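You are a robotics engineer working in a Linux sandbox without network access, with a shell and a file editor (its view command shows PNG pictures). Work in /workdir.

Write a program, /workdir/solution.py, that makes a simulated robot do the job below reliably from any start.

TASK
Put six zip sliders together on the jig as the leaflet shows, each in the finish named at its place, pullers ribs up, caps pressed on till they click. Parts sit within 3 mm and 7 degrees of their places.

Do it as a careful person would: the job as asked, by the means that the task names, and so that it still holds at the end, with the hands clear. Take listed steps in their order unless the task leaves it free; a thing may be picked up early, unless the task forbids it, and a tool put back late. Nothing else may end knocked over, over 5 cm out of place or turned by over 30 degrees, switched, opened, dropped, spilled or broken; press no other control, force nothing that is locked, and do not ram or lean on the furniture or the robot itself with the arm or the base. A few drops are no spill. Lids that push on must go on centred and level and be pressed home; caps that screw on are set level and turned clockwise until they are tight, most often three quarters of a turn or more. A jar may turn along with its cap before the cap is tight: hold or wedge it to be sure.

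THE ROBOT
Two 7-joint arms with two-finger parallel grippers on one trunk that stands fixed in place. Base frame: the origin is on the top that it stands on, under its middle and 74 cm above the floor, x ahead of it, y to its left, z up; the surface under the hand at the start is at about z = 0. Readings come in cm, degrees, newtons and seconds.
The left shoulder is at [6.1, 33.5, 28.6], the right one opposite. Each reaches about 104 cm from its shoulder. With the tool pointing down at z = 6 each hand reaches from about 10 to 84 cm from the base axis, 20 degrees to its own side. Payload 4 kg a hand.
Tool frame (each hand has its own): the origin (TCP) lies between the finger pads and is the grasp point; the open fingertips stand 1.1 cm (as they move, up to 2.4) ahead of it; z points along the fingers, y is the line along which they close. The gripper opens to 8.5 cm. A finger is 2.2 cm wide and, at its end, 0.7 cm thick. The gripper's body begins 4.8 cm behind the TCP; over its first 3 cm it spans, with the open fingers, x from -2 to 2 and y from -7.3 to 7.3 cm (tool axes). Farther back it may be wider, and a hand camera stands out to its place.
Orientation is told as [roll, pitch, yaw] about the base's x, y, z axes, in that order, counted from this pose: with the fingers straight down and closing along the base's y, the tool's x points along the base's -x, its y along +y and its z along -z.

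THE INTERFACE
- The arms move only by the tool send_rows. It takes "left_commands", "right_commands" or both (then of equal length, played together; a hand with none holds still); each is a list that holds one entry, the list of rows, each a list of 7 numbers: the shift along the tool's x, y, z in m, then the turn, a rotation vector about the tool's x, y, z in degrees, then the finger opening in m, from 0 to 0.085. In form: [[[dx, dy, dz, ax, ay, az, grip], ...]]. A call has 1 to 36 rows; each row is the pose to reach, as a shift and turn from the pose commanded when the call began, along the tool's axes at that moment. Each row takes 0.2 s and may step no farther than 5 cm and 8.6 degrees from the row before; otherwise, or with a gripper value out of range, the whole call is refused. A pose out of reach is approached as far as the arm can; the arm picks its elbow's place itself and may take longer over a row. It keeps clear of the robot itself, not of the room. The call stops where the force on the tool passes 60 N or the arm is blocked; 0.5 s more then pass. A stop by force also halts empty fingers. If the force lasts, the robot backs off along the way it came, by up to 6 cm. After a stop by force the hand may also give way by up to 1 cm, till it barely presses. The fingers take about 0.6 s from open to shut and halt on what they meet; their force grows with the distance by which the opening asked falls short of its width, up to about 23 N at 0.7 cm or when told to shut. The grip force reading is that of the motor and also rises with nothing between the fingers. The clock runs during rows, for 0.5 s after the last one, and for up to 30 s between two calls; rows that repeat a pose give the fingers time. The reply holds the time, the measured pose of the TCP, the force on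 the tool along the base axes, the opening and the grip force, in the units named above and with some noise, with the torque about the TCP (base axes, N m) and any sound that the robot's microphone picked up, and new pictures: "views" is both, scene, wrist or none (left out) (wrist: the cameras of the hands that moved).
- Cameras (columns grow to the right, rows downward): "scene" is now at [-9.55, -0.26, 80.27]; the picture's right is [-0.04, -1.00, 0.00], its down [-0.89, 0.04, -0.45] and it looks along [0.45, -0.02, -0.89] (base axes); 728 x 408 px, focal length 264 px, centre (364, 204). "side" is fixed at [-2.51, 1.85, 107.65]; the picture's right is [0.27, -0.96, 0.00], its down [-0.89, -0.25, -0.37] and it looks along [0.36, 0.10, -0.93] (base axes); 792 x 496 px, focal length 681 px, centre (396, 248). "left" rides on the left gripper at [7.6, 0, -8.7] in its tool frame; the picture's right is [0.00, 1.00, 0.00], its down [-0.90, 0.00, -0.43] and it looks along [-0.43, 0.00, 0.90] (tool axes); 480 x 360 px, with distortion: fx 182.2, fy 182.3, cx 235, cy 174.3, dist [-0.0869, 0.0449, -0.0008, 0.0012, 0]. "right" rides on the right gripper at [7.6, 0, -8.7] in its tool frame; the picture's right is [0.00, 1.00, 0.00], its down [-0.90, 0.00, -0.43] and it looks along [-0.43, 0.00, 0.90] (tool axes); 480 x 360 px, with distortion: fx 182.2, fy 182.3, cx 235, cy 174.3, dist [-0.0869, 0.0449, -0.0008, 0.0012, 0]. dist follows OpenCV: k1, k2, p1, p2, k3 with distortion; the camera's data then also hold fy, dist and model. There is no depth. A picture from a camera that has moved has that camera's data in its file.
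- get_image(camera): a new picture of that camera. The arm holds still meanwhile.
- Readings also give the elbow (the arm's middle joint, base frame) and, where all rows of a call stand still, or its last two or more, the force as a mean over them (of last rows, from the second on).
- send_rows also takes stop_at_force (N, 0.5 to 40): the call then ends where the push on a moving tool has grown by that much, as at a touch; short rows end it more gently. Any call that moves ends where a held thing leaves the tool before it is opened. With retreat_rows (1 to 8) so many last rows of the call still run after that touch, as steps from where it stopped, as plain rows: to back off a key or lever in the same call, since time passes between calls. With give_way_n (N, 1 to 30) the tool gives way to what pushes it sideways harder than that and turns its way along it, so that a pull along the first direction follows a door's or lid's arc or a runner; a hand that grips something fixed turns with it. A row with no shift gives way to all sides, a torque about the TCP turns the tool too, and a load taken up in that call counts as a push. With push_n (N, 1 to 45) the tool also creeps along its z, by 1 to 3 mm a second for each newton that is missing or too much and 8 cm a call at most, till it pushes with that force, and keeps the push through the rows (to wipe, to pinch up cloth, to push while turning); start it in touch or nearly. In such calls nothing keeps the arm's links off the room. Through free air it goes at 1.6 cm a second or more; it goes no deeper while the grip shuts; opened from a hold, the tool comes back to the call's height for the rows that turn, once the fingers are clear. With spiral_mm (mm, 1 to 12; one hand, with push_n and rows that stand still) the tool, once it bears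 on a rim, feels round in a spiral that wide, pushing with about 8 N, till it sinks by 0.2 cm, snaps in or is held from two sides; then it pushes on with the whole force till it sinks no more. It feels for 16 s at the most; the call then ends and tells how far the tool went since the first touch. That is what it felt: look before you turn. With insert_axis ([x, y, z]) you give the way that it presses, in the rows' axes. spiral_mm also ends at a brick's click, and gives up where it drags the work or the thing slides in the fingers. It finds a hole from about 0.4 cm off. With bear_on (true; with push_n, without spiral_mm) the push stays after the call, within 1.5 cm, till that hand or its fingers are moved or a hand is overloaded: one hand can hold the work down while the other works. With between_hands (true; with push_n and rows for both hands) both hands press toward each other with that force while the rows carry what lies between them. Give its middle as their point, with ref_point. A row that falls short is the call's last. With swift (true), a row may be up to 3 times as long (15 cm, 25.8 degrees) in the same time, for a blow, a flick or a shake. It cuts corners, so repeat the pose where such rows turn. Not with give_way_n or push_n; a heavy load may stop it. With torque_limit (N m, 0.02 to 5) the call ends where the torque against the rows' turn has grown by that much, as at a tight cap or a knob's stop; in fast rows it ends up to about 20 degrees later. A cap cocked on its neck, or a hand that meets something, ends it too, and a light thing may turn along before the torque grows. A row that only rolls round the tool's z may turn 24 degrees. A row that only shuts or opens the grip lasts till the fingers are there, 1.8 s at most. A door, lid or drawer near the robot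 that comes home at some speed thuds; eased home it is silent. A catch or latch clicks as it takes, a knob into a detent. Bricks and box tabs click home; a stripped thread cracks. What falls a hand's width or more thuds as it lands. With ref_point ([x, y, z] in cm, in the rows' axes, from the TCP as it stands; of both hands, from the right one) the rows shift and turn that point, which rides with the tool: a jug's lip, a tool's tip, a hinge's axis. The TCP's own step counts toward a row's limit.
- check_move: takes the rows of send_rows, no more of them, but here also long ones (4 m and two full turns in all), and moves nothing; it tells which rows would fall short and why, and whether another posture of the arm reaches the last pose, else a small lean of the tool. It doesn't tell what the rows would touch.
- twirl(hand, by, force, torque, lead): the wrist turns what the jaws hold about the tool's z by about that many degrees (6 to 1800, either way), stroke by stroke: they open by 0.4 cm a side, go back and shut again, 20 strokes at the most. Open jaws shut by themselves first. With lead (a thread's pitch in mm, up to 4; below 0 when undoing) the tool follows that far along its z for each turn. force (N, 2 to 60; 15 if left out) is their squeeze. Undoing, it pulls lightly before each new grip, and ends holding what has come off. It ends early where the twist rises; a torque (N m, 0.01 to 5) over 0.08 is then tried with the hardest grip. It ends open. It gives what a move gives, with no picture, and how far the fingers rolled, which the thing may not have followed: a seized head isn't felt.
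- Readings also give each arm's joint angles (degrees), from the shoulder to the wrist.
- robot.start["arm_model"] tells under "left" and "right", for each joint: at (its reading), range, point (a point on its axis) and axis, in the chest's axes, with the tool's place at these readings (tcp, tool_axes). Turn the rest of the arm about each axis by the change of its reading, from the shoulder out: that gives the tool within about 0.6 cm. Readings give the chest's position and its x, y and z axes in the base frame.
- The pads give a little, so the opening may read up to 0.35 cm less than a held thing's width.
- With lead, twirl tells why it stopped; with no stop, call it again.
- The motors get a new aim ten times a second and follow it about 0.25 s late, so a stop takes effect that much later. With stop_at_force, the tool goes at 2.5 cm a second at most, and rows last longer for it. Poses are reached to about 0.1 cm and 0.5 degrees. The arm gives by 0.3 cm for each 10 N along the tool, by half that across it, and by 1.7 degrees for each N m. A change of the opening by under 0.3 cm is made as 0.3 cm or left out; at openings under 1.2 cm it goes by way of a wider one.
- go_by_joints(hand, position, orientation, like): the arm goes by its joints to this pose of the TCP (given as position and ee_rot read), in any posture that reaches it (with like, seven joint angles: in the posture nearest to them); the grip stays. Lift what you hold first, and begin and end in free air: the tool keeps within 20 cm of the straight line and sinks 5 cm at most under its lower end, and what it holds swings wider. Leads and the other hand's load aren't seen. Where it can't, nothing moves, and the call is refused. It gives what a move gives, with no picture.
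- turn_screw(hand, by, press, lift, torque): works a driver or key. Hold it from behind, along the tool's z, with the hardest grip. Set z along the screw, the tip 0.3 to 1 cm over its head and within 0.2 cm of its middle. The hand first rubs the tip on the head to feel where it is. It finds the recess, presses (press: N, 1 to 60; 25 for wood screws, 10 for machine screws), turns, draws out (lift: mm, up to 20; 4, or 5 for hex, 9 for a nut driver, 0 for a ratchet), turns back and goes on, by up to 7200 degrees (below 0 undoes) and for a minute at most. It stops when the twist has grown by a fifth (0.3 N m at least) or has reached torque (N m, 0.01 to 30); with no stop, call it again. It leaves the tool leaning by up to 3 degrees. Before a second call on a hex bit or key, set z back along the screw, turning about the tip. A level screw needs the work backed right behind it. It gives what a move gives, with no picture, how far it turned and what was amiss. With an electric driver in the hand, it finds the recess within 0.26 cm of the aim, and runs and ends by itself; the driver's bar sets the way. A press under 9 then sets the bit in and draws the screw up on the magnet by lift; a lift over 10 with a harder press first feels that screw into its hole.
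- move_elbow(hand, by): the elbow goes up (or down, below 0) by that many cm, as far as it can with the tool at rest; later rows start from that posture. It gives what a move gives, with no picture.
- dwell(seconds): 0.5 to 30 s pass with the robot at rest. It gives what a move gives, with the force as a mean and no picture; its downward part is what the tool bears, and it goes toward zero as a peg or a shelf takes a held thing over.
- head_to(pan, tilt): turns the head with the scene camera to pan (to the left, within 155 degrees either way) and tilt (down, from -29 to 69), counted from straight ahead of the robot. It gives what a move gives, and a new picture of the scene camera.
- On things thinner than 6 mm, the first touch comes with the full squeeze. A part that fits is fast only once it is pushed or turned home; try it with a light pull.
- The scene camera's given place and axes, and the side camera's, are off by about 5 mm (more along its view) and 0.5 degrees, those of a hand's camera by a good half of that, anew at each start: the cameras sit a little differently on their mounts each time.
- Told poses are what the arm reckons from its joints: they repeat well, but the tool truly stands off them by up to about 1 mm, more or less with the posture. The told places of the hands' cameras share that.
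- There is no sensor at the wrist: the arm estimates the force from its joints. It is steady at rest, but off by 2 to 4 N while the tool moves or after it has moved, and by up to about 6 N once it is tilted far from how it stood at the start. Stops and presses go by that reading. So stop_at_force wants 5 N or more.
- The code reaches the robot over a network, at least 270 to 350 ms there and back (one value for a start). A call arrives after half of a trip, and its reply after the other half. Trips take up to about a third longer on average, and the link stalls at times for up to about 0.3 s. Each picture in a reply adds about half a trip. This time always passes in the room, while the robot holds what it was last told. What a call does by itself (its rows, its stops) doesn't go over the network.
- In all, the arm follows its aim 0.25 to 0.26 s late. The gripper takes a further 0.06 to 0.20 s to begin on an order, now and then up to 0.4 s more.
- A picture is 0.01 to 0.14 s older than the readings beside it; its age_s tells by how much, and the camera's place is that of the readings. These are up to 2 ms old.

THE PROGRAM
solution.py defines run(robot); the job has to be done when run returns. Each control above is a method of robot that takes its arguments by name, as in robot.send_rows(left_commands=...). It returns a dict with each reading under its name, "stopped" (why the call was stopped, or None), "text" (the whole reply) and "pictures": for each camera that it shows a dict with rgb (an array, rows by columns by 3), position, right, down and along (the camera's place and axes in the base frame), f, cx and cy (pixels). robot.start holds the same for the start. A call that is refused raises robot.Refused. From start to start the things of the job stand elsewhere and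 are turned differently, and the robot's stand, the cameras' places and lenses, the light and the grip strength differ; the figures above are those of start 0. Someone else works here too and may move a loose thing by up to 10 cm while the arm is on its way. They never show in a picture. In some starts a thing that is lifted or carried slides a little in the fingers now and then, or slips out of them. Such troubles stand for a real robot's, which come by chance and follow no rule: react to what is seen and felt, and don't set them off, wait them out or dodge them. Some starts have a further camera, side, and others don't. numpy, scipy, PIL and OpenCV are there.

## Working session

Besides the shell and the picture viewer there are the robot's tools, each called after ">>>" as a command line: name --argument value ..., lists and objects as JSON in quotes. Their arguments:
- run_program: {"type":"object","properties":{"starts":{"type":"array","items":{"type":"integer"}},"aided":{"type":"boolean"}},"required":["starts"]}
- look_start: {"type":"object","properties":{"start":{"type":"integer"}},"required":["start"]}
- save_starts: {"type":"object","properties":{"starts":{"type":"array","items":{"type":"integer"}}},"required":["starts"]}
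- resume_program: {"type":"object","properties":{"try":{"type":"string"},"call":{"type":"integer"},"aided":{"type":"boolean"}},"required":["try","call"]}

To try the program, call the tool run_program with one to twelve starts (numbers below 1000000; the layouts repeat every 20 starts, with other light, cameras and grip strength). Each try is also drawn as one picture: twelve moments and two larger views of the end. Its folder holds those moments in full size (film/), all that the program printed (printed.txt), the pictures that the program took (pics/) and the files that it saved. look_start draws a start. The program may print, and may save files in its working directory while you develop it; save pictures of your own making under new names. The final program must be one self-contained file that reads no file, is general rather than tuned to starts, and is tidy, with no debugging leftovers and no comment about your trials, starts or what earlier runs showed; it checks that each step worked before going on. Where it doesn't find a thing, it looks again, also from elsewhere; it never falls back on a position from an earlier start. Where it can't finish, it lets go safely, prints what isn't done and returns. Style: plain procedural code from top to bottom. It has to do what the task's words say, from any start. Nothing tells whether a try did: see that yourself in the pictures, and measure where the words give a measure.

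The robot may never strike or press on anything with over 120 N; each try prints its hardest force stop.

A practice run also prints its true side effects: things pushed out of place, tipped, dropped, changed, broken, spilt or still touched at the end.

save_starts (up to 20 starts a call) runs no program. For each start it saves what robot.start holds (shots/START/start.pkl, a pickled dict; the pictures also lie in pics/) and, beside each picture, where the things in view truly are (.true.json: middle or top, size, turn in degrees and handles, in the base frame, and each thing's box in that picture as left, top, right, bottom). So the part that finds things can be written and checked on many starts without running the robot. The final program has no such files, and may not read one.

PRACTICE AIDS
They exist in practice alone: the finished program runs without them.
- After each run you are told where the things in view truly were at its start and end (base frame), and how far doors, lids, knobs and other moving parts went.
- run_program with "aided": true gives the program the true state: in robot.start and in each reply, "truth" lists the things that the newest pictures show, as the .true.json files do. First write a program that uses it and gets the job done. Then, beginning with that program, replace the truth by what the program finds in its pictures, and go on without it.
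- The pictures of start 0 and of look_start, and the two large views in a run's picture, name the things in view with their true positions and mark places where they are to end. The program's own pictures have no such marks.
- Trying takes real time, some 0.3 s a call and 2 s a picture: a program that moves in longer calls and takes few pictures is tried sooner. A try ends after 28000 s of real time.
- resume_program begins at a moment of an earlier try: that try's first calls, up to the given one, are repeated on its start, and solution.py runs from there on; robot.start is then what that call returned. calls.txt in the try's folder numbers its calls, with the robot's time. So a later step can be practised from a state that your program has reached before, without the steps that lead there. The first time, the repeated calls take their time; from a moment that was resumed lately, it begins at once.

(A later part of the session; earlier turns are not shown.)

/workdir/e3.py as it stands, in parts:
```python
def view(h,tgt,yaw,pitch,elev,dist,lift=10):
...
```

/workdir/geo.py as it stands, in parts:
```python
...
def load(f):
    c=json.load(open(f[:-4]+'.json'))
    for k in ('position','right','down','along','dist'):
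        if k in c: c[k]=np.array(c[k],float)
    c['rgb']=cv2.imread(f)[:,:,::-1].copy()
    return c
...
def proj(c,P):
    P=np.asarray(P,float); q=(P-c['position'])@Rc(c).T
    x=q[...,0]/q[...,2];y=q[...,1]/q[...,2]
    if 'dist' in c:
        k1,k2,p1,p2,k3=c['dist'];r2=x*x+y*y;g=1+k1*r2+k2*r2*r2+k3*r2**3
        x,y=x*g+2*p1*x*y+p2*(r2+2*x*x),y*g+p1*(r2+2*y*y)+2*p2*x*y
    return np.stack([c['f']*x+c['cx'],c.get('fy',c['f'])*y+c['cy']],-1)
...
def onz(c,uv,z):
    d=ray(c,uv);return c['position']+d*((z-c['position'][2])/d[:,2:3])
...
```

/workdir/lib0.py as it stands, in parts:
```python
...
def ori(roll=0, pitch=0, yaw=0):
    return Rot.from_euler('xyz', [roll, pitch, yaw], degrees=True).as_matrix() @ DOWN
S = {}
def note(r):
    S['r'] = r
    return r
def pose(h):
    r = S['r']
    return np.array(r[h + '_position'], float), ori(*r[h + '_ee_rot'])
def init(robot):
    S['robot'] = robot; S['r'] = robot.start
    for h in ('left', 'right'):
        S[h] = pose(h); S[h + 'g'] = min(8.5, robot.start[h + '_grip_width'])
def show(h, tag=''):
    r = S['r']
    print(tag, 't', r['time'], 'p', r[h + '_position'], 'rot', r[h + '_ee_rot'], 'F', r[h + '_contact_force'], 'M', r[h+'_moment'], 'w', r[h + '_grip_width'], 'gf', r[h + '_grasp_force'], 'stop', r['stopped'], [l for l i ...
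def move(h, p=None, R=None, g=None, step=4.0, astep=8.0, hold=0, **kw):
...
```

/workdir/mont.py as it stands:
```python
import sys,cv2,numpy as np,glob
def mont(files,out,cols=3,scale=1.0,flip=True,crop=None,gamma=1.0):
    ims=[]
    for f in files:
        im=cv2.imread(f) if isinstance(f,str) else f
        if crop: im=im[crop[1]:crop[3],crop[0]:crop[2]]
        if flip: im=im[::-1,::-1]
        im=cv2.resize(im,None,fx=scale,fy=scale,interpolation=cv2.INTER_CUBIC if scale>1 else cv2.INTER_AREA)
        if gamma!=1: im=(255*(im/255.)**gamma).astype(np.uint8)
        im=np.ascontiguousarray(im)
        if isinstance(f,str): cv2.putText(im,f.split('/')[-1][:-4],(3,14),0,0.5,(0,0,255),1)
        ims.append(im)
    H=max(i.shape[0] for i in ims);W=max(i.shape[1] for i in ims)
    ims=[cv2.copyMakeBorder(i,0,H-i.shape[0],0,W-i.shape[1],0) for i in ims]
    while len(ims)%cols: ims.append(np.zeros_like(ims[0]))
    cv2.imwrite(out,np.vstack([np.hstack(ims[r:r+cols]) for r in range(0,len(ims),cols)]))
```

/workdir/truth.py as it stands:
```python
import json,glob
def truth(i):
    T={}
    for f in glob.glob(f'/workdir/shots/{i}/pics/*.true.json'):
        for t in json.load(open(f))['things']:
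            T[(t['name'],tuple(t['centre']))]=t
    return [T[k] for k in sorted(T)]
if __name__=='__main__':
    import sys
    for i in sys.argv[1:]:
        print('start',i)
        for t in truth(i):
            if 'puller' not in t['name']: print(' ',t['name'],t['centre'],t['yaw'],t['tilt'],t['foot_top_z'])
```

View /workdir/v/a.png

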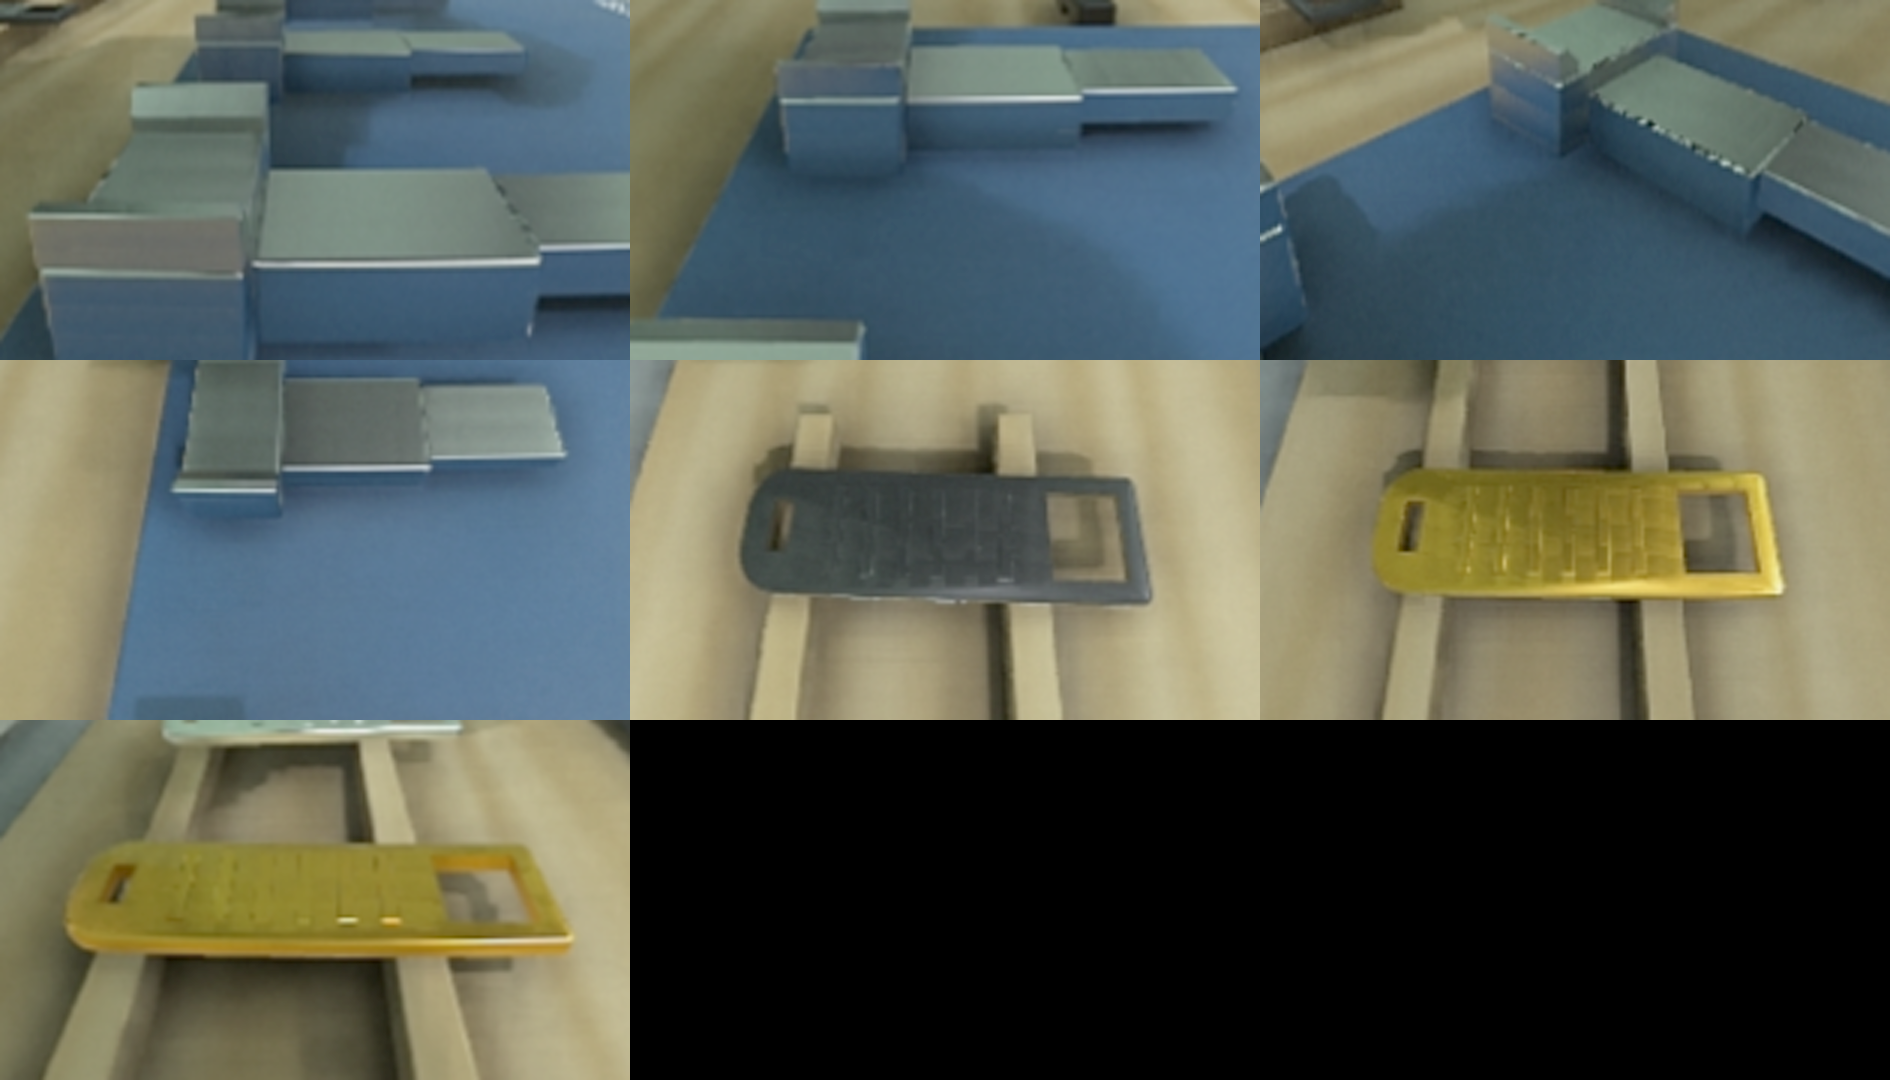

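```bash
cd /workdir; python3 -c "
from truth import *
import numpy as np
for kind,sh in (('body',(6,33)),('cap',(6,-33))):
    L=[(round(float(np.hypot(t['centre'][0]-sh[0],t['centre'][1]-sh[1])),1),i,t['centre'][:2],t['tilt']) for i in range(20) for t in truth(i) if kind in t['name']]
    L.sort();print(kind,len(L),sum(l[0]<25 for l in L),L[:14]);P=np.array([l[2] for l in L]);print(P.min(0),P.max(0))
from geo import *
c=load('shots/10/pics/000_side.png')
print(onz(c,np.array([[93,59],[0,300]])*1.2,0))
c=load('shots/15/pics/000_side.png')
print(onz(c,np.array([[1937-1320,497-413],[1958-1320,760-413],[1422-1320,453-413]])*1.2,0))
c=load('shots/0/pics/000_scene.png')
print(onz(c,[[510,108],[578,310],[113,332],[157,116]],0))
"
cat > e4.py <<'EOF'
def sj(h,tag):
    r=S['r'];print(tag,r[h+'_position'],r[h+'_ee_rot'],r[h+'_joint angles'],r[h+'_elbow'],r['stopped'],[l[:150] for l in r['text'].split('\n') if 'reach' in l or 'leant' in l])
def run(robot):
    init(robot)
    move('right',[36,-48,30],ori(0,0,0)); sj('right','park')
    h='left'
    for p,yaw in (([35,10,15],0),([35,-20,10],0),([35,20,10],0),([40,35,10],-10),([40,35,10],-180),([40,35,10],-270),([40,35,10],-345),([40,35,10],-180),([32,33,8],-180),([28,33,8],-180)):
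        move(h,p,ori(0,0,yaw)); sj(h,str(p)+str(yaw)); S[h]=pose(h)
    move(h,[35,10,15],ori(0,0,-90)); sj(h,'')
    r=robot.check_move(left_commands=[[[0,0,0,0,0,100,0.08],[0.6,0,0,0,0,100,0.08]]]); print(r)
    move(h,[35,10,8],ori(0,0,0)); sj(h,'')
    for d in ([0.02,0,0],[0.02,0,0],[0.02,0,0],[-0.02,0,0],[-0.02,0,0],[-0.02,0,0],[0,0.03,0],[0,-0.03,0],[0,0,-1],[0,0,1]):
        move(h,S[h][0]+d); r=S['r']; print(S[h][0].round(2),r['left_position'],r['left_ee_rot'],r['left_contact_force'])
    r=note(robot.dwell(seconds=1)); print(r['left_position'],r['left_ee_rot'],r['left_contact_force'])
    for g in (0.0,0.9,1.5,2.3,4.0):
        move(h,[30,5,6],g=g,hold=4)
        move(h,[30,5,2],step=0.3,stop_at_force=6); show(h,'touch %.1f'%g)
        r=note(robot.dwell(seconds=0.5)); print('   ',r['left_position'],r['left_contact_force'])
    move(h,[30,5,10])
EOF
cat lib0.py e4.py > solution.py
```

```text
body 120 45 [(13.2, 1, [18.6, 29.1], 0), (13.3, 18, [17.7, 26.7], 0), (13.4, 5, [18.9, 29.2], 0), (14.6, 3, [20.4, 35.4], 26), (15.3, 8, [16.8, 22.1], 0), (16.3, 0, [22.2, 34.7], 0), (16.4, 5, [18.9, 43.1], 0), (17.0, 9, [14.2, 18.1], 90), (17.3, 16, [19.6, 22.3], 17), (17.3, 18, [23.2, 34.9], 0), (17.4, 14, [23.0, 29.2], 0), (18.0, 2, [23.2, 27.7], 0), (18.0, 10, [20.9, 22.9], 0), (18.1, 19, [23.2, 27.3], 36)]
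[14.2  1.9] [51.5 47. ]
cap 80 23 [(9.1, 1, [15.0, -34.5], 0), (9.1, 9, [14.8, -30.6], 90), (11.1, 6, [16.4, -37.0], 0), (12.0, 5, [14.9, -24.9], 90), (13.4, 18, [17.4, -26.0], 0), (14.7, 15, [20.7, -34.0], 36), (14.8, 8, [19.2, -39.8], 0), (16.3, 10, [21.5, -38.0], 0), (17.7, 4, [23.7, -33.6], 0), (17.8, 17, [23.5, -36.5], 0), (18.6, 14, [21.6, -22.8], 0), (18.8, 11, [24.3, -28.5], 0), (19.1, 2, [24.1, -39.0], 0), (19.9, 0, [25.3, -28.1], 0)]
[ 14.8 -45.8] [ 45.3 -14.5]
[[73.11516608 54.8432811   0.        ]
 [16.21418412 55.68663977  0.        ]]
[[ 74.55839987 -72.53889728   0.        ]
 [ 10.13989841 -70.8725164    0.        ]
 [ 72.81744435  60.32878228   0.        ]]
[[ 7.33728299e+01 -6.45996795e+01  1.42108547e-14]
 [-5.01291494e+00 -6.10347385e+01  0.00000000e+00]
 [-5.30287480e+00  6.82211942e+01  0.00000000e+00]
 [ 7.48641005e+01  8.10489900e+01  0.00000000e+00]]
```

>>> run_program --starts '[16]' --aided true

```text
start 16: the program ran to its end; ended at 82 s after 41 calls; force stops 0; side effects: none; picture: runs/005_start16/film.png
truly, at the start (base frame, cm): gold slider body middle [46.9, 36.0, 1.7], turned 81.0 degrees; gold slider puller middle [44.5, 11.2, 1.9], turned -93.0 degrees; black slider body middle [25.6, 40.8, 0.8], turned 7.0 degrees; black slider puller middle [44.5, -9.6, 1.9], turned -92.0 degrees; silver slider body middle [26.1, 24.8, 1.7], turned -58.0 degrees; silver slider puller middle [44.5, 16.6, 1.9], turned -88.0 degrees; black slider body middle [19.6, 22.3, 1.4], turned 71.0 degrees; black slider puller middle [44.5, 6.2, 1.9], turned -89.0 degrees; silver slider body middle [43.1, 26.4, 1.7], turned 11.0 degrees; silver slider puller middle [44.5, -4.1, 1.9], turned -87.0 degrees; gold slider body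 middle [34.8, 34.3, 1.7], turned 80.0 degrees; gold slider puller middle [44.5, 0.9, 1.9], turned -91.0 degrees; gold slider cap middle [44.8, -21.3, 1.3], turned 111.0 degrees; black slider cap middle [26.5, -32.7, 0.4], turned 39.0 degrees; silver slider cap middle [34.9, -28.3, 1.3], turned 53.0 degrees; black slider cap middle [34.5, -19.1, 1.3], turned -79.0 degrees
truly, at the end (base frame, cm): gold slider body middle [46.9, 36.0, 1.7], turned 81.0 degrees; gold slider puller middle [44.5, 11.2, 1.9], turned -93.0 degrees; black slider body middle [25.6, 40.8, 0.8], turned 7.0 degrees; black slider puller middle [44.5, -9.6, 1.9], turned -92.0 degrees; silver slider body middle [26.1, 24.8, 1.7], turned -58.0 degrees; silver slider puller middle [44.5, 16.6, 1.9], turned -88.0 degrees; black slider body middle [19.6, 22.3, 1.4], turned 71.0 degrees; black slider puller middle [44.5, 6.2, 1.9], turned -89.0 degrees; silver slider body middle [43.1, 26.4, 1.7], turned 11.0 degrees; silver slider puller middle [44.5, -4.1, 1.9], turned -87.0 degrees; gold slider body middle [34.8, 34.3, 1.7], turned 80.0 degrees; gold slider puller middle [44.5, 0.9, 1.9], turned -91.0 degrees; gold slider cap middle [44.8, -21.3, 1.3], turned 111.0 degrees; black slider cap middle [26.5, -32.7, 0.4], turned 39.0 degrees; silver slider cap middle [34.9, -28.3, 1.3], turned 53.0 degrees; black slider cap middle [34.5, -19.1, 1.3], turned -79.0 degrees
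 far along as the tool got ["left joints allow a turn about the tool's z of: [360.0, -10.0]", "stopped in row 8 (left hand): the force on the tool changed by as much as was asked; the commanded pose now lies on the row's line, as far along as the tool got"]
    [30.14, 4.96, 4.48] [0.6, -1.1, 1.9]
touch 0.9 t 62.7 p [29.98, 4.96, 5.12] rot [-0.1, 0.5, 0.2] F [1.9, -0.1, 3.1] M [0.07, 0.25, 0.22] w 0.99 gf 0.1 stop stopped in row 5 (left hand): the force on the tool changed by as much as was asked; the commanded pose now lies on the row's line, as far along as the tool got ["left joints allow a turn about the tool's z of: [360.0, -10.0]", "stopped in row 5 (left hand): the force on the tool changed by as much as was asked; the commanded pose now lies on the row's line, as far along as the tool got"]
    [30.0, 4.96, 5.12] [1.9, 0.0, 2.7]
touch 1.5 t 68.0 p [30.02, 4.94, 5.13] rot [-0.1, 0.5, 0.2] F [1.2, -1.3, 2.4] M [0.23, 0.16, 0.17] w 1.5 gf 0.5 stop stopped in row 5 (left hand): the force on the tool changed by as much as was asked; the commanded pose now lies on the row's line, as far along as the tool got ["left joints allow a turn about the tool's z of: [360.0, -10.0]", "stopped in row 5 (left hand): the force on the tool changed by as much as was asked; the commanded pose now lies on the row's line, as far along as the tool got"]
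    [29.99, 5.03, 5.1] [1.4, -1.8, 1.6]
touch 2.3 t 73.1 p [29.99, 5.04, 5.09] rot [-0.1, 0.5, 0.2] F [0.5, -0.6, 3.6] M [0.02, 0.03, 0.08] w 2.28 gf 0.1 stop stopped in row 5 (left hand): the force on the tool changed by as much as was asked; the commanded pose now lies on the row's line, as far along as the tool got ["left joints allow a turn about the tool's z of: [360.0, -10.0]", "stopped in row 5 (left hand): the force on the tool changed by as much as was asked; the commanded pose now lies on the row's line, as far along as the tool got"]
    [30.0, 5.04, 5.09] [0.6, -0.5, 3.1]
touch 4.0 t 79.0 p [30.08, 5.03, 4.12] rot [0.0, 0.5, 0.3] F [1.2, -0.1, 2.4] M [0.14, 0.18, 0.17] w 4.01 gf 0.0 stop stopped in row 9 (left hand): the force on the tool changed by as much as was asked; the commanded pose now lies on the row's line, as far along as the tool got ["left joints allow a turn about the tool's z of: [360.0, -10.0]", "stopped in row 9 (left hand): the force on the tool changed by as much as was asked; the commanded pose now lies on the row's line, as far along as the tool got"]
    [30.08, 5.02, 4.12] [1.6, 0.2, 1.8]
```

```bash
cd /workdir; head -13 runs/005*/printed.txt
```

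```text
park [35.98, -48.08, 30.04] [0.1, -0.1, 0.0] [-89.1, 26.5, -88.5, 101.2, 26.8, 79.2, 175.5] [5.08, -51.2, 66.52] None []
[35, 10, 15]0 [34.92, 10.01, 15.0] [0.0, 0.0, 0.1] [-6.2, 37.7, -66.8, 112.9, 41.5, 58.0, 99.4] [31.02, 36.63, 62.21] None []
[35, -20, 10]0 [34.96, -20.08, 10.0] [0.0, 0.0, 0.1] [39.8, 61.0, -52.4, 65.2, 46.3, 73.7, 91.5] [34.6, 10.19, 49.39] None []
[35, 20, 10]0 [35.17, 20.12, 10.07] [-0.2, -0.1, 0.1] [-21.1, 38.5, -64.3, 125.5, 49.5, 47.4, 104.3] [29.72, 43.11, 61.91] None []
[40, 35, 10]-10 [40.11, 34.94, 10.0] [-0.1, 0.1, -10.5] [-48.5, 44.4, -68.6, 121.3, 53.5, 53.9, 139.2] [24.5, 55.31, 59.11] None []
[40, 35, 10]-180 [39.95, 34.87, 10.01] [0.1, 0.2, -77.4] [-42.0, 94.2, -119.6, 121.9, 77.2, 117.4, 175.5] [36.2, 62.2, 25.99] None ['left hand out of reach, approached as far as the arm can: row 10 (row 10: joint 6, 7 at its end (1 is at the shoulder); short by 0.2 cm and 10.0 degre']
[40, 35, 10]-270 [40.0, 34.95, 9.95] [0.0, 0.0, 90.1] [-52.0, 63.2, -89.1, 121.6, 67.1, 75.7, 23.5] [27.99, 63.09, 48.21] None []
[40, 35, 10]-345 [40.05, 34.98, 10.0] [0.3, 0.2, 14.7] [-50.5, 73.4, -98.5, 121.3, 71.3, 88.7, 93.6] [30.6, 64.81, 41.2] None []
[40, 35, 10]-180 [39.96, 34.96, 9.98] [0.0, 0.1, -179.6] [-50.5, 48.7, -74.4, 121.8, 58.0, 58.6, -56.6] [25.09, 57.7, 56.82] None []
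[32, 33, 8]-180 [31.94, 33.13, 8.06] [-0.1, 0.2, 179.8] [-50.1, 44.4, -74.2, 137.0, 62.9, 49.3, -69.8] [23.8, 55.9, 59.1] None []
[28, 33, 8]-180 [28.02, 33.02, 7.96] [-0.1, 0.3, 179.7] [-51.7, 41.7, -76.1, 143.7, 64.5, 45.9, -75.1] [22.3, 55.21, 60.41] None []
 [35.13, 10.01, 15.06] [-0.4, -0.1, -89.7] [0.7, 30.3, -52.2, 112.5, 29.9, 52.0, -158.6] [26.79, 33.5, 65.08] None []
{'stopped': None, 'text': 'every row is in reach', 'every row is in reach': '', 'truth': [{'name': 'gold slider body', 'centre': [46.9, 36.0, 1.7], 'size': [2.3, 3.4, 1.7], 'yaw': 81.0, 'tilt': 0, 'foot_top_z': [0.9, 2.6]}, {'name': 'gold slider puller', 'centre': [44.5, 11.2, 1.9], 'size': [1.7, 6.0, 0.3], 'yaw': -93.0, 'tilt': 0, 'foot_top_z': [1.8, 2.1]}, {'name': 'black slider body', 'centre': [25.6, 40.8, 0.8], 'size': [2.3, 3.4, 1.7], 'yaw': 7.0, 'tilt': 0, 'foot_top_z': [0.0, 1.7]}, {'name': 'black slider puller', 'centre': [44.5, -9.6, 1.9], 'size': [1.7, 6.0, 0.3], 'yaw': -92.0, 'tilt': 0, 'foot_top_z': [1.8, 2.1]}, {'name': 'silver slider body', 'centre': [26.1, 24.8, 1.7], 'size': [2.3, 3.4, 1.7], 'yaw': -58.0, 'tilt': 0, 'foot_top_z': [0.9, 2.6]}, {'name': 'silver slider puller', 'centre': [44.5, 16.6, 1.9], 'size': [1.7, 6.0, 0.3], 'yaw': -88.0, 'tilt': 0, 'foot_top_z': [1.8, 2.1]}, {'name': 'black slider body', 'centre': [19.6, 22.3, 1.4], 'size': [2.3, 3.4, 1.7], 'yaw': 71.0, 'tilt': 17, 'foot_top_z': [0.0, 2.7]}, {'name': 'black slider puller', 'centre': [44.5, 6.2, 1.9], 'size': [1.7, 6.0, 0.3], 'yaw': -89.0, 'tilt': 0, 'foot_top_z': [1.8, 2.1]}, {'name': 'silver slider body', 'centre': [43.1, 26.4, 1.7], 'size': [2.3, 3.4, 1.7], 'yaw': 11.0, 'tilt': 0, 'foot_top_z': [0.9, 2.6]}, {'name': 'silver slider puller', 'centre': [44.5, -4.1, 1.9], 'size': [1.7, 6.0, 0.3], 'yaw': -87.0, 'tilt':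 0, 'foot_top_z': [1.8, 2.1]}, {'name': 'gold slider body', 'centre': [34.8, 34.3, 1.7], 'size': [2.3, 3.4, 1.7], 'yaw': 80.0, 'tilt': 0, 'foot_top_z': [0.9, 2.6]}, {'name': 'gold slider puller', 'centre': [44.5, 0.9, 1.9], 'size': [1.7, 6.0, 0.3], 'yaw': -91.0, 'tilt': 0, 'foot_top_z': [1.8, 2.1]}, {'name': 'gold slider cap', 'centre': [44.8, -21.3, 1.3], 'size': [0.9, 2.1, 0.8], 'yaw': 111.0, 'tilt': 0, 'foot_top_z': [0.9, 1.8]}, {'name': 'black slider cap', 'centre': [26.5, -32.7, 0.4], 'size': [0.9, 2.1, 0.8], 'yaw': 39.0, 'tilt': 0, 'foot_top_z': [0.0, 0.9]}, {'name': 'silver slider cap', 'centre': [34.9, -28.3, 1.3], 'size': [0.9, 2.1, 0.8], 'yaw': 53.0, 'tilt': 0, 'foot_top_z': [0.9, 1.8]}, {'name': 'black slider cap', 'centre': [34.5, -19.1, 1.3], 'size': [0.9, 2.1, 0.8], 'yaw': -79.0, 'tilt': 0, 'foot_top_z': [0.9, 1.8]}], 'pictures': {}}
```

```bash
cd /workdir; sed -n 14,26p runs/005*/printed.txt | cut -c1-140; python3 -c "
from mont import *
from geo import *
im=cv2.imread('runs/003_start16/pics/051_right.png')
im2=cv2.imread('runs/003_start16/pics/014_right.png') if 0 else cv2.imread(sorted(glob.glob('runs/003_start16/pics/*right.png'))[3])
mont([im2],'v/a.png',cols=1,scale=3,flip=False,gamma=0.5,crop=(0,170,480,360))
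"
```

```text
 [35.13, 10.0, 8.08] [-0.4, 0.5, 0.3] [73.1, 36.4, 50.8, 119.9, -42.5, 43.9, -175.2] [14.11, 8.91, 62.21] None []
[35.02 10.    8.  ] [35.16, 9.97, 8.12] [-0.5, 0.4, 0.1] [2.1, 0.3, 3.7]
[35.04 10.    8.  ] [35.15, 9.99, 8.09] [-0.4, 0.5, 0.2] [2.1, -0.4, 3.2]
[35.06 10.    8.  ] [35.16, 9.99, 8.1] [-0.4, 0.5, 0.2] [1.7, 0.0, 2.8]
[35.04 10.    8.  ] [35.14, 9.99, 8.11] [-0.4, 0.4, 0.2] [1.2, -0.2, 1.8]
[35.02 10.    8.  ] [35.16, 9.98, 8.1] [-0.4, 0.4, 0.2] [1.4, 0.1, 1.6]
[35. 10.  8.] [35.15, 9.99, 8.12] [-0.4, 0.4, 0.2] [2.0, -0.8, 1.3]
[35.   10.03  8.  ] [35.15, 9.99, 8.1] [-0.4, 0.4, 0.2] [2.0, -0.9, 1.2]
[35. 10.  8.] [35.15, 9.99, 8.11] [-0.4, 0.4, 0.2] [2.0, -0.9, 1.2]
[35. 10.  7.] [35.15, 9.98, 7.06] [-0.4, 0.4, 0.1] [2.0, -0.6, 1.7]
[35. 10.  8.] [35.08, 10.04, 8.08] [-0.5, 0.4, 0.2] [1.0, -0.7, 1.3]
[35.09, 10.03, 8.08] [-0.4, 0.4, 0.2] [1.2, -0.7, 1.3]
touch 0.0 t 57.6 p [30.12, 4.98, 4.48] rot [-0.1, 0.5, 0.2] F [0.2, -1.1, 2.6] M [0.09, 0.06, 0.13] w 0.0 gf 32.6 stop stopped in row 8 (lef
```

View /workdir/v/a.png

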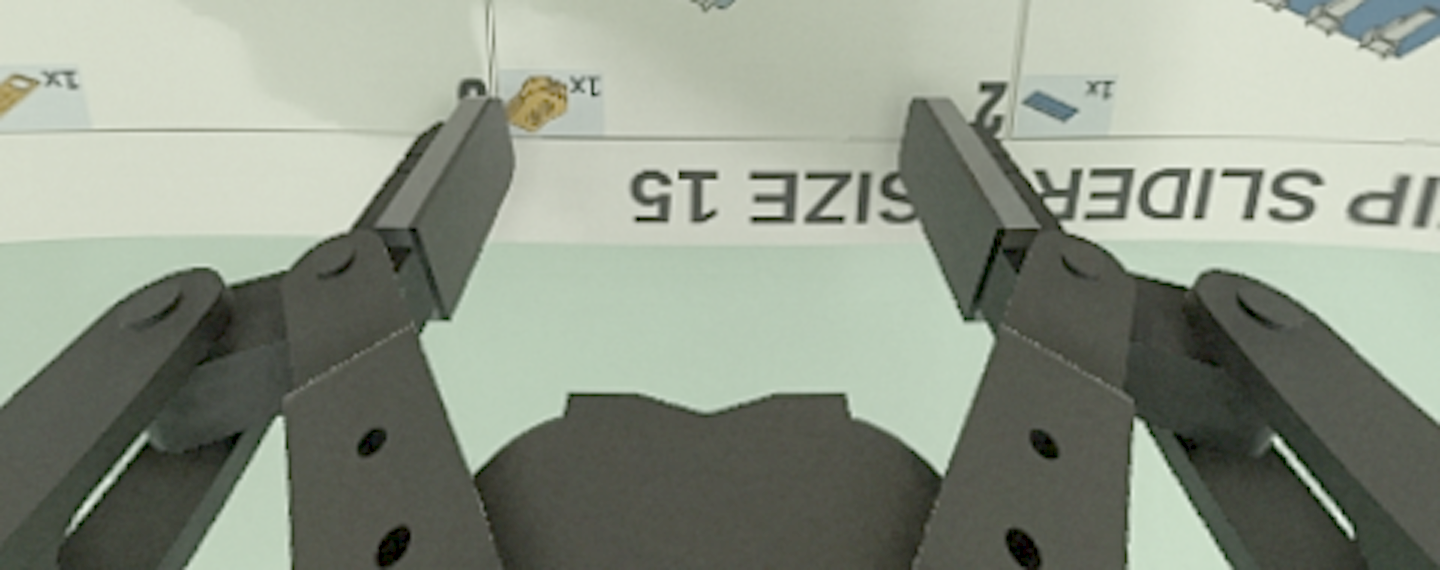

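```bash
cd /workdir; python3 -c "
from geo import *
from lib0 import ori
import glob,re,pickle
for run in ('002_start0','004_start9'):
  L=[l for l in open(f'runs/{run}/printed.txt') if l.startswith(' t ')]
  F=sorted(glob.glob(f'runs/{run}/pics/*right.png')+glob.glob(f'runs/{run}/pics/*left.png'))[2:]
  for l,f in list(zip(L,F))[::2]:
    p=eval(re.search(r' p (\[.*?\])',l)[1]);R=ori(*eval(re.search(r' rot (\[.*?\])',l)[1]));c=load(f)
    print(f[-13:],(R.T@(c['position']-p)).round(2),(R.T@c['along']).round(4),(R.T@c['right']).round(4))
for i in range(6):
  s=pickle.load(open(f'shots/{i}/start.pkl','rb'))
  for h in ('left','right'):
    R=ori(*s[h+'_ee_rot']);c=s['pictures'][h];print(i,h,(R.T@(c['position']-s[h+'_position'])).round(2),(R.T@c['along']).round(4),end=' | ')
  print()
"
```

```text
002_right.png [ 7.62 -0.09 -8.64] [-4.292e-01  8.000e-04  9.032e-01] [ 1.e-04  1.e+00 -9.e-04]
007_right.png [ 7.62 -0.07 -8.59] [-4.295e-01 -3.000e-04  9.031e-01] [6.e-04 1.e+00 6.e-04]
012_right.png [ 7.65 -0.1  -8.63] [-0.4294  0.0012  0.9031] [ 7.0e-04  1.0e+00 -1.1e-03]
016_right.png [ 7.62 -0.1  -8.59] [-4.295e-01 -1.000e-04  9.030e-01] [4.e-04 1.e+00 4.e-04]
021_right.png [ 7.65 -0.06 -8.63] [-0.4293 -0.      0.9032] [9.e-04 1.e+00 4.e-04]
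027_right.png [ 7.6  -0.11 -8.6 ] [-4.299e-01 -6.000e-04  9.030e-01] [5.e-04 1.e+00 9.e-04]
031_right.png [ 7.64 -0.09 -8.64] [-0.4301  0.001   0.9029] [ 4.e-04  1.e+00 -8.e-04]
009_right.png [ 7.73 -0.1  -8.7 ] [-4.305e-01 -8.000e-04  9.026e-01] [1.000e-04 9.999e-01 1.100e-03]
020_right.png [ 7.66 -0.12 -8.65] [-0.4301  0.0018  0.9028] [ 0.0012  0.9999 -0.0014]
031_right.png [ 7.56 -0.08 -8.64] [-4.301e-01  8.000e-04  9.028e-01] [ 4.e-04  1.e+00 -6.e-04]
044_right.png [ 7.69 -0.07 -8.68] [-4.303e-01  7.000e-04  9.026e-01] [ 1.1e-03  1.0e+00 -2.0e-04]
057_right.png [ 7.72 -0.04 -8.77] [-4.301e-01 -1.000e-04  9.028e-01] [ 1.e-04  1.e+00 -0.e+00]
/074_left.png [ 7.6   0.05 -8.69] [-0.4301  0.0012  0.9028] [-3.0e-04  1.0e+00 -1.4e-03]
/085_left.png [ 7.56  0.06 -8.62] [-0.4308 -0.      0.9025] [4.0000e-04 1.0001e+00 2.0000e-04]
/098_left.png [ 7.58  0.05 -8.7 ] [-0.4304  0.0012  0.9026] [ 9.e-04  1.e+00 -8.e-04]
/110_left.png [ 7.58  0.05 -8.71] [-0.431   0.002   0.9023] [ 5.e-04  1.e+00 -2.e-03]
0 left [ 7.6  -0.05 -8.72] [-4.294e-01  1.000e-04  9.031e-01] | 0 right [ 7.61 -0.08 -8.6 ] [-4.292e-01  1.000e-04  9.032e-01] | 
1 left [ 7.62 -0.08 -8.73] [-0.4295  0.0018  0.9031] | 1 right [ 7.63 -0.11 -8.61] [-0.4298  0.0019  0.9029] | 
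2 left [ 7.69  0.05 -8.71] [-0.4306 -0.001   0.9025] | 2 right [ 7.71  0.03 -8.62] [-4.307e-01 -2.000e-04  9.025e-01] | 
3 left [ 7.57  0.03 -8.71] [-4.305e-01 -4.000e-04  9.025e-01] | 3 right [ 7.56  0.11 -8.61] [-4.309e-01 -7.000e-04  9.024e-01] | 
4 left [ 7.63 -0.09 -8.73] [-4.313e-01  4.000e-04  9.023e-01] | 4 right [ 7.6  -0.09 -8.6 ] [-4.307e-01  6.000e-04  9.025e-01] | 
5 left [ 7.58 -0.03 -8.7 ] [-4.320e-01  2.000e-04  9.019e-01] | 5 right [ 7.58 -0.07 -8.62] [-4.305e-01 -7.000e-04  9.026e-01] | 
```

```bash
cd /workdir; mkdir -p src; cat > dev.py <<'EOF'
"""Development helpers: shape calibration."""
import numpy as np, cv2, json, glob
from scipy.spatial.transform import Rotation as Rot
from geo import load, proj, ray, onz, tri, ortho
def frame(p=(0,0,0),R=None):
    T=np.eye(4);T[:3,3]=p
    if R is not None:T[:3,:3]=R
    return T
def turn(rv): return Rot.from_rotvec(rv,degrees=True).as_matrix()
def mirror(half):
    half=np.array(half,float); return np.vstack([half*[1,-1],half[::-1]])
def rect(x0,x1,y0,y1): return np.array([[x0,y0],[x1,y0],[x1,y1],[x0,y1]],float)
def prism(name,outline,z0,z1,top=None,holes=()):
    lift=lambda o,z:np.c_[o,np.full(len(o),z)]
    top=outline if top is None else top
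    rings=[(outline,top)]+[(h[::-1],h[::-1]) for h in holes]
    faces=[]
    for k,(lo,hi) in enumerate(rings):
        lo,hi=lift(lo,z0),lift(hi,z1)
        for i in range(len(lo)):
            j=(i+1)%len(lo)
            n=np.cross(lo[j]-lo[i],hi[i]-lo[i]);n/=np.linalg.norm(n)
            faces.append(([np.array([lo[i],lo[j],hi[j],hi[i]])],n,(name,k>0,int(round(np.arctan2(n[1],n[0])/(np.pi/4)))%8),z0,z1))
    faces.append(([lift(r[1],z1) for r in rings],np.array([0,0,1.]),(name,'top',round(z1,1)),z0,z1))
    faces.append(([lift(r[0],z0) for r in rings],np.array([0,0,-1.]),(name,'bottom',round(z0,1)),z0,z1))
    return faces
def wire(c,faces,T,box,s,im=None,col=(255,0,255)):
    x0,y0,w,h=box
    if im is None:
        im=cv2.resize(np.ascontiguousarray(c['rgb'][y0:y0+h,x0:x0+w,::-1]),None,fx=s,fy=s,interpolation=cv2.INTER_CUBIC)
        im=(255*(im/255.)**0.7).astype(np.uint8)
    L=labels(c,faces,T,box,s,each=True)
    e=(L!=np.roll(L,1,0))|(L!=np.roll(L,1,1))
    im[e]=(0.4*im[e]+0.6*np.array(col)).astype(np.uint8)
    return im
def labels(c,faces,T,box,s,each=False,groups=None):
    x0,y0,w,h=box
    eye=T[:3,:3].T@(c['position']-T[:3,3])
    vis=[(-max(f[3]-eye[2],eye[2]-f[4],0),abs(f[1][2])>0.999,-np.linalg.norm(f[0][0].mean(0)-eye),i) for i,f in enumerate(faces) if f[1]@(eye-f[0][0][0])>0]
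    L=np.zeros((h*s,w*s),np.uint8)
    for *_,i in sorted(vis):
        P=[np.round(((proj(c,r@T[:3,:3].T+T[:3,3])-[x0,y0]+0.5)*s-0.5)*16).astype(np.int32) for r in faces[i][0]]
        cv2.fillPoly(L,P,(i%250+1) if each else groups[i],shift=4)
    return L
def residual(c,faces,T,box,groups,blur=0.7,s=6,sb=3.0,W=None):
    x0,y0,w,h=box
    I=c['rgb'][y0:y0+h,x0:x0+w].astype(np.float32)
    L=labels(c,faces,T,box,s,groups=groups)
    pred=np.zeros_like(I)
    for g in np.unique(L):
        M=cv2.GaussianBlur(cv2.resize((L==g).astype(np.float32),(w,h),interpolation=cv2.INTER_AREA),(0,0),blur)
        wt=M**4+1e-12
        num=cv2.GaussianBlur(I*wt[...,None],(0,0),sb)+1e-3*(I*wt[...,None]).sum((0,1))/wt.sum()
        den=cv2.GaussianBlur(wt,(0,0),sb)+1e-3
        pred+=M[...,None]*num/den[...,None]
    return I-pred
def nudge(T,d): return T@frame(d[:3],turn(np.array(d[3:])*30))
def joint_fit(make,P,free,views,iters=8,sb=3.0,blur=0.7,step=0.02,dofs=range(6)):
    """views: list of [cam,T,box]. Fits shape parameters and a pose per view."""
    f0=make(P);names={};groups=[names.setdefault(f[2],len(names)+1) for f in f0]
    dofs=list(dofs);nd=len(dofs)
    for it in range(iters):
        n=len(free)+nd*len(views);H=np.zeros((n,n));b=np.zeros(n);tot=0
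        F=make(P);Fp=[(make({**P,k:P[k]+step}),make({**P,k:P[k]-step})) for k in free]
        for vi,(c,T,box) in enumerate(views):
            R=lambda F,T:residual(c,F,T,box,groups,blur,sb=sb)
            r=R(F,T);wt=np.repeat(1/(1+(r**2).sum(2)/15**2).ravel(),3);tot+=np.log1p((r**2).sum(2)/225).sum()
            J=[(R(a,T)-R(bb,T)).ravel()/(2*step) for a,bb in Fp]
            J+=[(R(F,nudge(T,np.eye(6)[k]*step))-R(F,nudge(T,-np.eye(6)[k]*step))).ravel()/(2*step) for k in dofs]
            J=np.array(J).astype(float);idx=list(range(len(free)))+[len(free)+nd*vi+k for k in range(nd)]
            H[np.ix_(idx,idx)]+=(J*wt)@J.T;b[idx]-=(J*wt)@r.ravel()
        d=np.linalg.solve(H+np.eye(n)*1e4,b)*1.5
        d=np.clip(d,-0.08,0.08)
        for k,v in zip(free,d):P[k]+=v
        for vi,v in enumerate(views):
            e=np.zeros(6);e[dofs]=d[len(free)+nd*vi:len(free)+nd*vi+nd];v[1]=nudge(v[1],e)
    print('cost',round(tot),{k:round(float(P[k]),3) for k in free})
def boxof(c,faces,T,m=8):
    V=np.vstack([r for f in faces for r in f[0]])@T[:3,:3].T+T[:3,3];u=proj(c,V)
    lo=np.maximum(np.floor(u.min(0))-m,0).astype(int);hi=np.minimum(np.ceil(u.max(0))+m,[480,360]).astype(int)
    return (lo[0],lo[1],hi[0]-lo[0],hi[1]-lo[1])
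def shift_search(c,F,T,box,rng=0.4,n=7,sb=10):
    names={};groups=[names.setdefault(f[2],len(names)+1) for f in F];best=None
    for a in np.linspace(-rng,rng,n):
        for b in np.linspace(-rng,rng,n):
            T2=frame(a*c['right']+b*c['down'])@T;r=residual(c,F,T2,box,groups,1.0,2,sb);e=np.log1p((r**2).sum(2)/400).sum()
            if best is None or e<best[0]:best=(e,T2)
    return best[1]
EOF
cat > cal_body.py <<'EOF'
from dev import *
from mont import mont
import pickle
def make(P):
    o=mirror([(-1.7,P['n']),(-1.3,P['w1']),(-0.9,P['w2']),(-0.5,P['w3']),(-0.1,P['w4']),(0.3,P['w5']),(0.7,P['w6']),(1.7,P['t'])])
    a,b,h=P['a'],P['b'],P['h']
    F=prism('p',o,0,a)+prism('p',o,b,h)+prism('d',rect(P['d0'],P['d1'],-P['dw'],P['dw']),a,b)
    for s in (1,-1):
        r=rect(P['f0'],1.7,*sorted((s*P['fi'],s*P['t'])))
        F+=prism('f',r,a,P['g0'])+prism('f',r,P['g1'],b)
    for x in (P['l0'],P['l1']):
        r=rect(x-P['lx'],x+P['lx'],-P['ly'],P['ly']);c=P['c']
        F+=prism('l',r,h,P['h1'])+prism('c',r,P['h1'],P['h2'],rect(x-P['lx']+c,x+P['lx']-c,-P['ly']+c,P['ly']-c))
    return F
P=dict(n=.68,w1=1.02,w2=1.14,w3=1.1,w4=.97,w5=.82,w6=.76,t=.75,a=.27,b=.83,h=1.1,d0=-1.55,d1=-.7,dw=.35,f0=.3,fi=.6,g0=.48,g1=.62,l0=-.62,l1=.55,lx=.25,ly=.25,c=.1,h1=1.5,h2=1.68)
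f=sorted(glob.glob('runs/004_start9/pics/*right.png'))[1:]
Ts=[frame([29.5,21.1,0.9],turn([0,0,12]))]*5+[frame([43.1,22.2,.9],turn([0,0,-78]))]
views=[]
for a,T in zip(f,Ts):
    c=load(a);box=boxof(c,make(P),T,16);T=shift_search(c,make(P),T,box);views.append([c,T,box])
joint_fit(make,P,[],views,8,sb=8,blur=1.2)
for v in views:v[2]=boxof(v[0],make(P),v[1],6)
free=[k for k in P if k not in('d1',)]
joint_fit(make,P,free,views,6,sb=6,blur=0.9)
joint_fit(make,P,free,views,6,sb=4,blur=0.6,step=0.012)
for c,T,b in views: print(T[:3,3].round(2),Rot.from_matrix(T[:3,:3]).as_euler('xyz',degrees=True).round(1))
mont([wire(c,make(P),T,b,5) for c,T,b in views],'v/a.png',cols=3)
EOF
time python3 cal_body.py
```

```text
cost 51591 {}
cost 30283 {'n': 0.682, 'w1': 1.027, 'w2': 1.169, 'w3': 1.122, 'w4': 0.997, 'w5': 0.87, 'w6': 0.857, 't': 0.857, 'a': 0.264, 'b': 0.842, 'h': 1.091, 'd0': -1.611, 'dw': 0.306, 'f0': 0.321, 'fi': 0.699, 'g0': 0.458, 'g1': 0.598, 'l0': -0.806, 'l1': 0.352, 'lx': 0.261, 'ly': 0.245, 'c': 0.114, 'h1': 1.538, 'h2': 1.673}
cost 22873 {'n': 0.684, 'w1': 1.039, 'w2': 1.179, 'w3': 1.122, 'w4': 0.999, 'w5': 0.87, 'w6': 0.865, 't': 0.86, 'a': 0.266, 'b': 0.842, 'h': 1.102, 'd0': -1.618, 'dw': 0.306, 'f0': 0.308, 'fi': 0.716, 'g0': 0.459, 'g1': 0.603, 'l0': -0.828, 'l1': 0.341, 'lx': 0.265, 'ly': 0.245, 'c': 0.109, 'h1': 1.548, 'h2': 1.679}
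[29.55 21.28  0.76] [-0.9 -0.5 11.3]
[29.52 21.29  0.81] [-0.9 -0.6 11.1]
[29.61 21.1   0.9 ] [ 0.6 -0.9 14.6]
[29.84 21.1   0.82] [-0.1  0.7 11.4]
[29.69 20.69  1.13] [-23.1   5.3  10. ]
[43.19 22.38  0.81] [  0.3  -0.6 -78.5]
real	1m29.498s
user	1m36.959s
sys	0m0.240s
```

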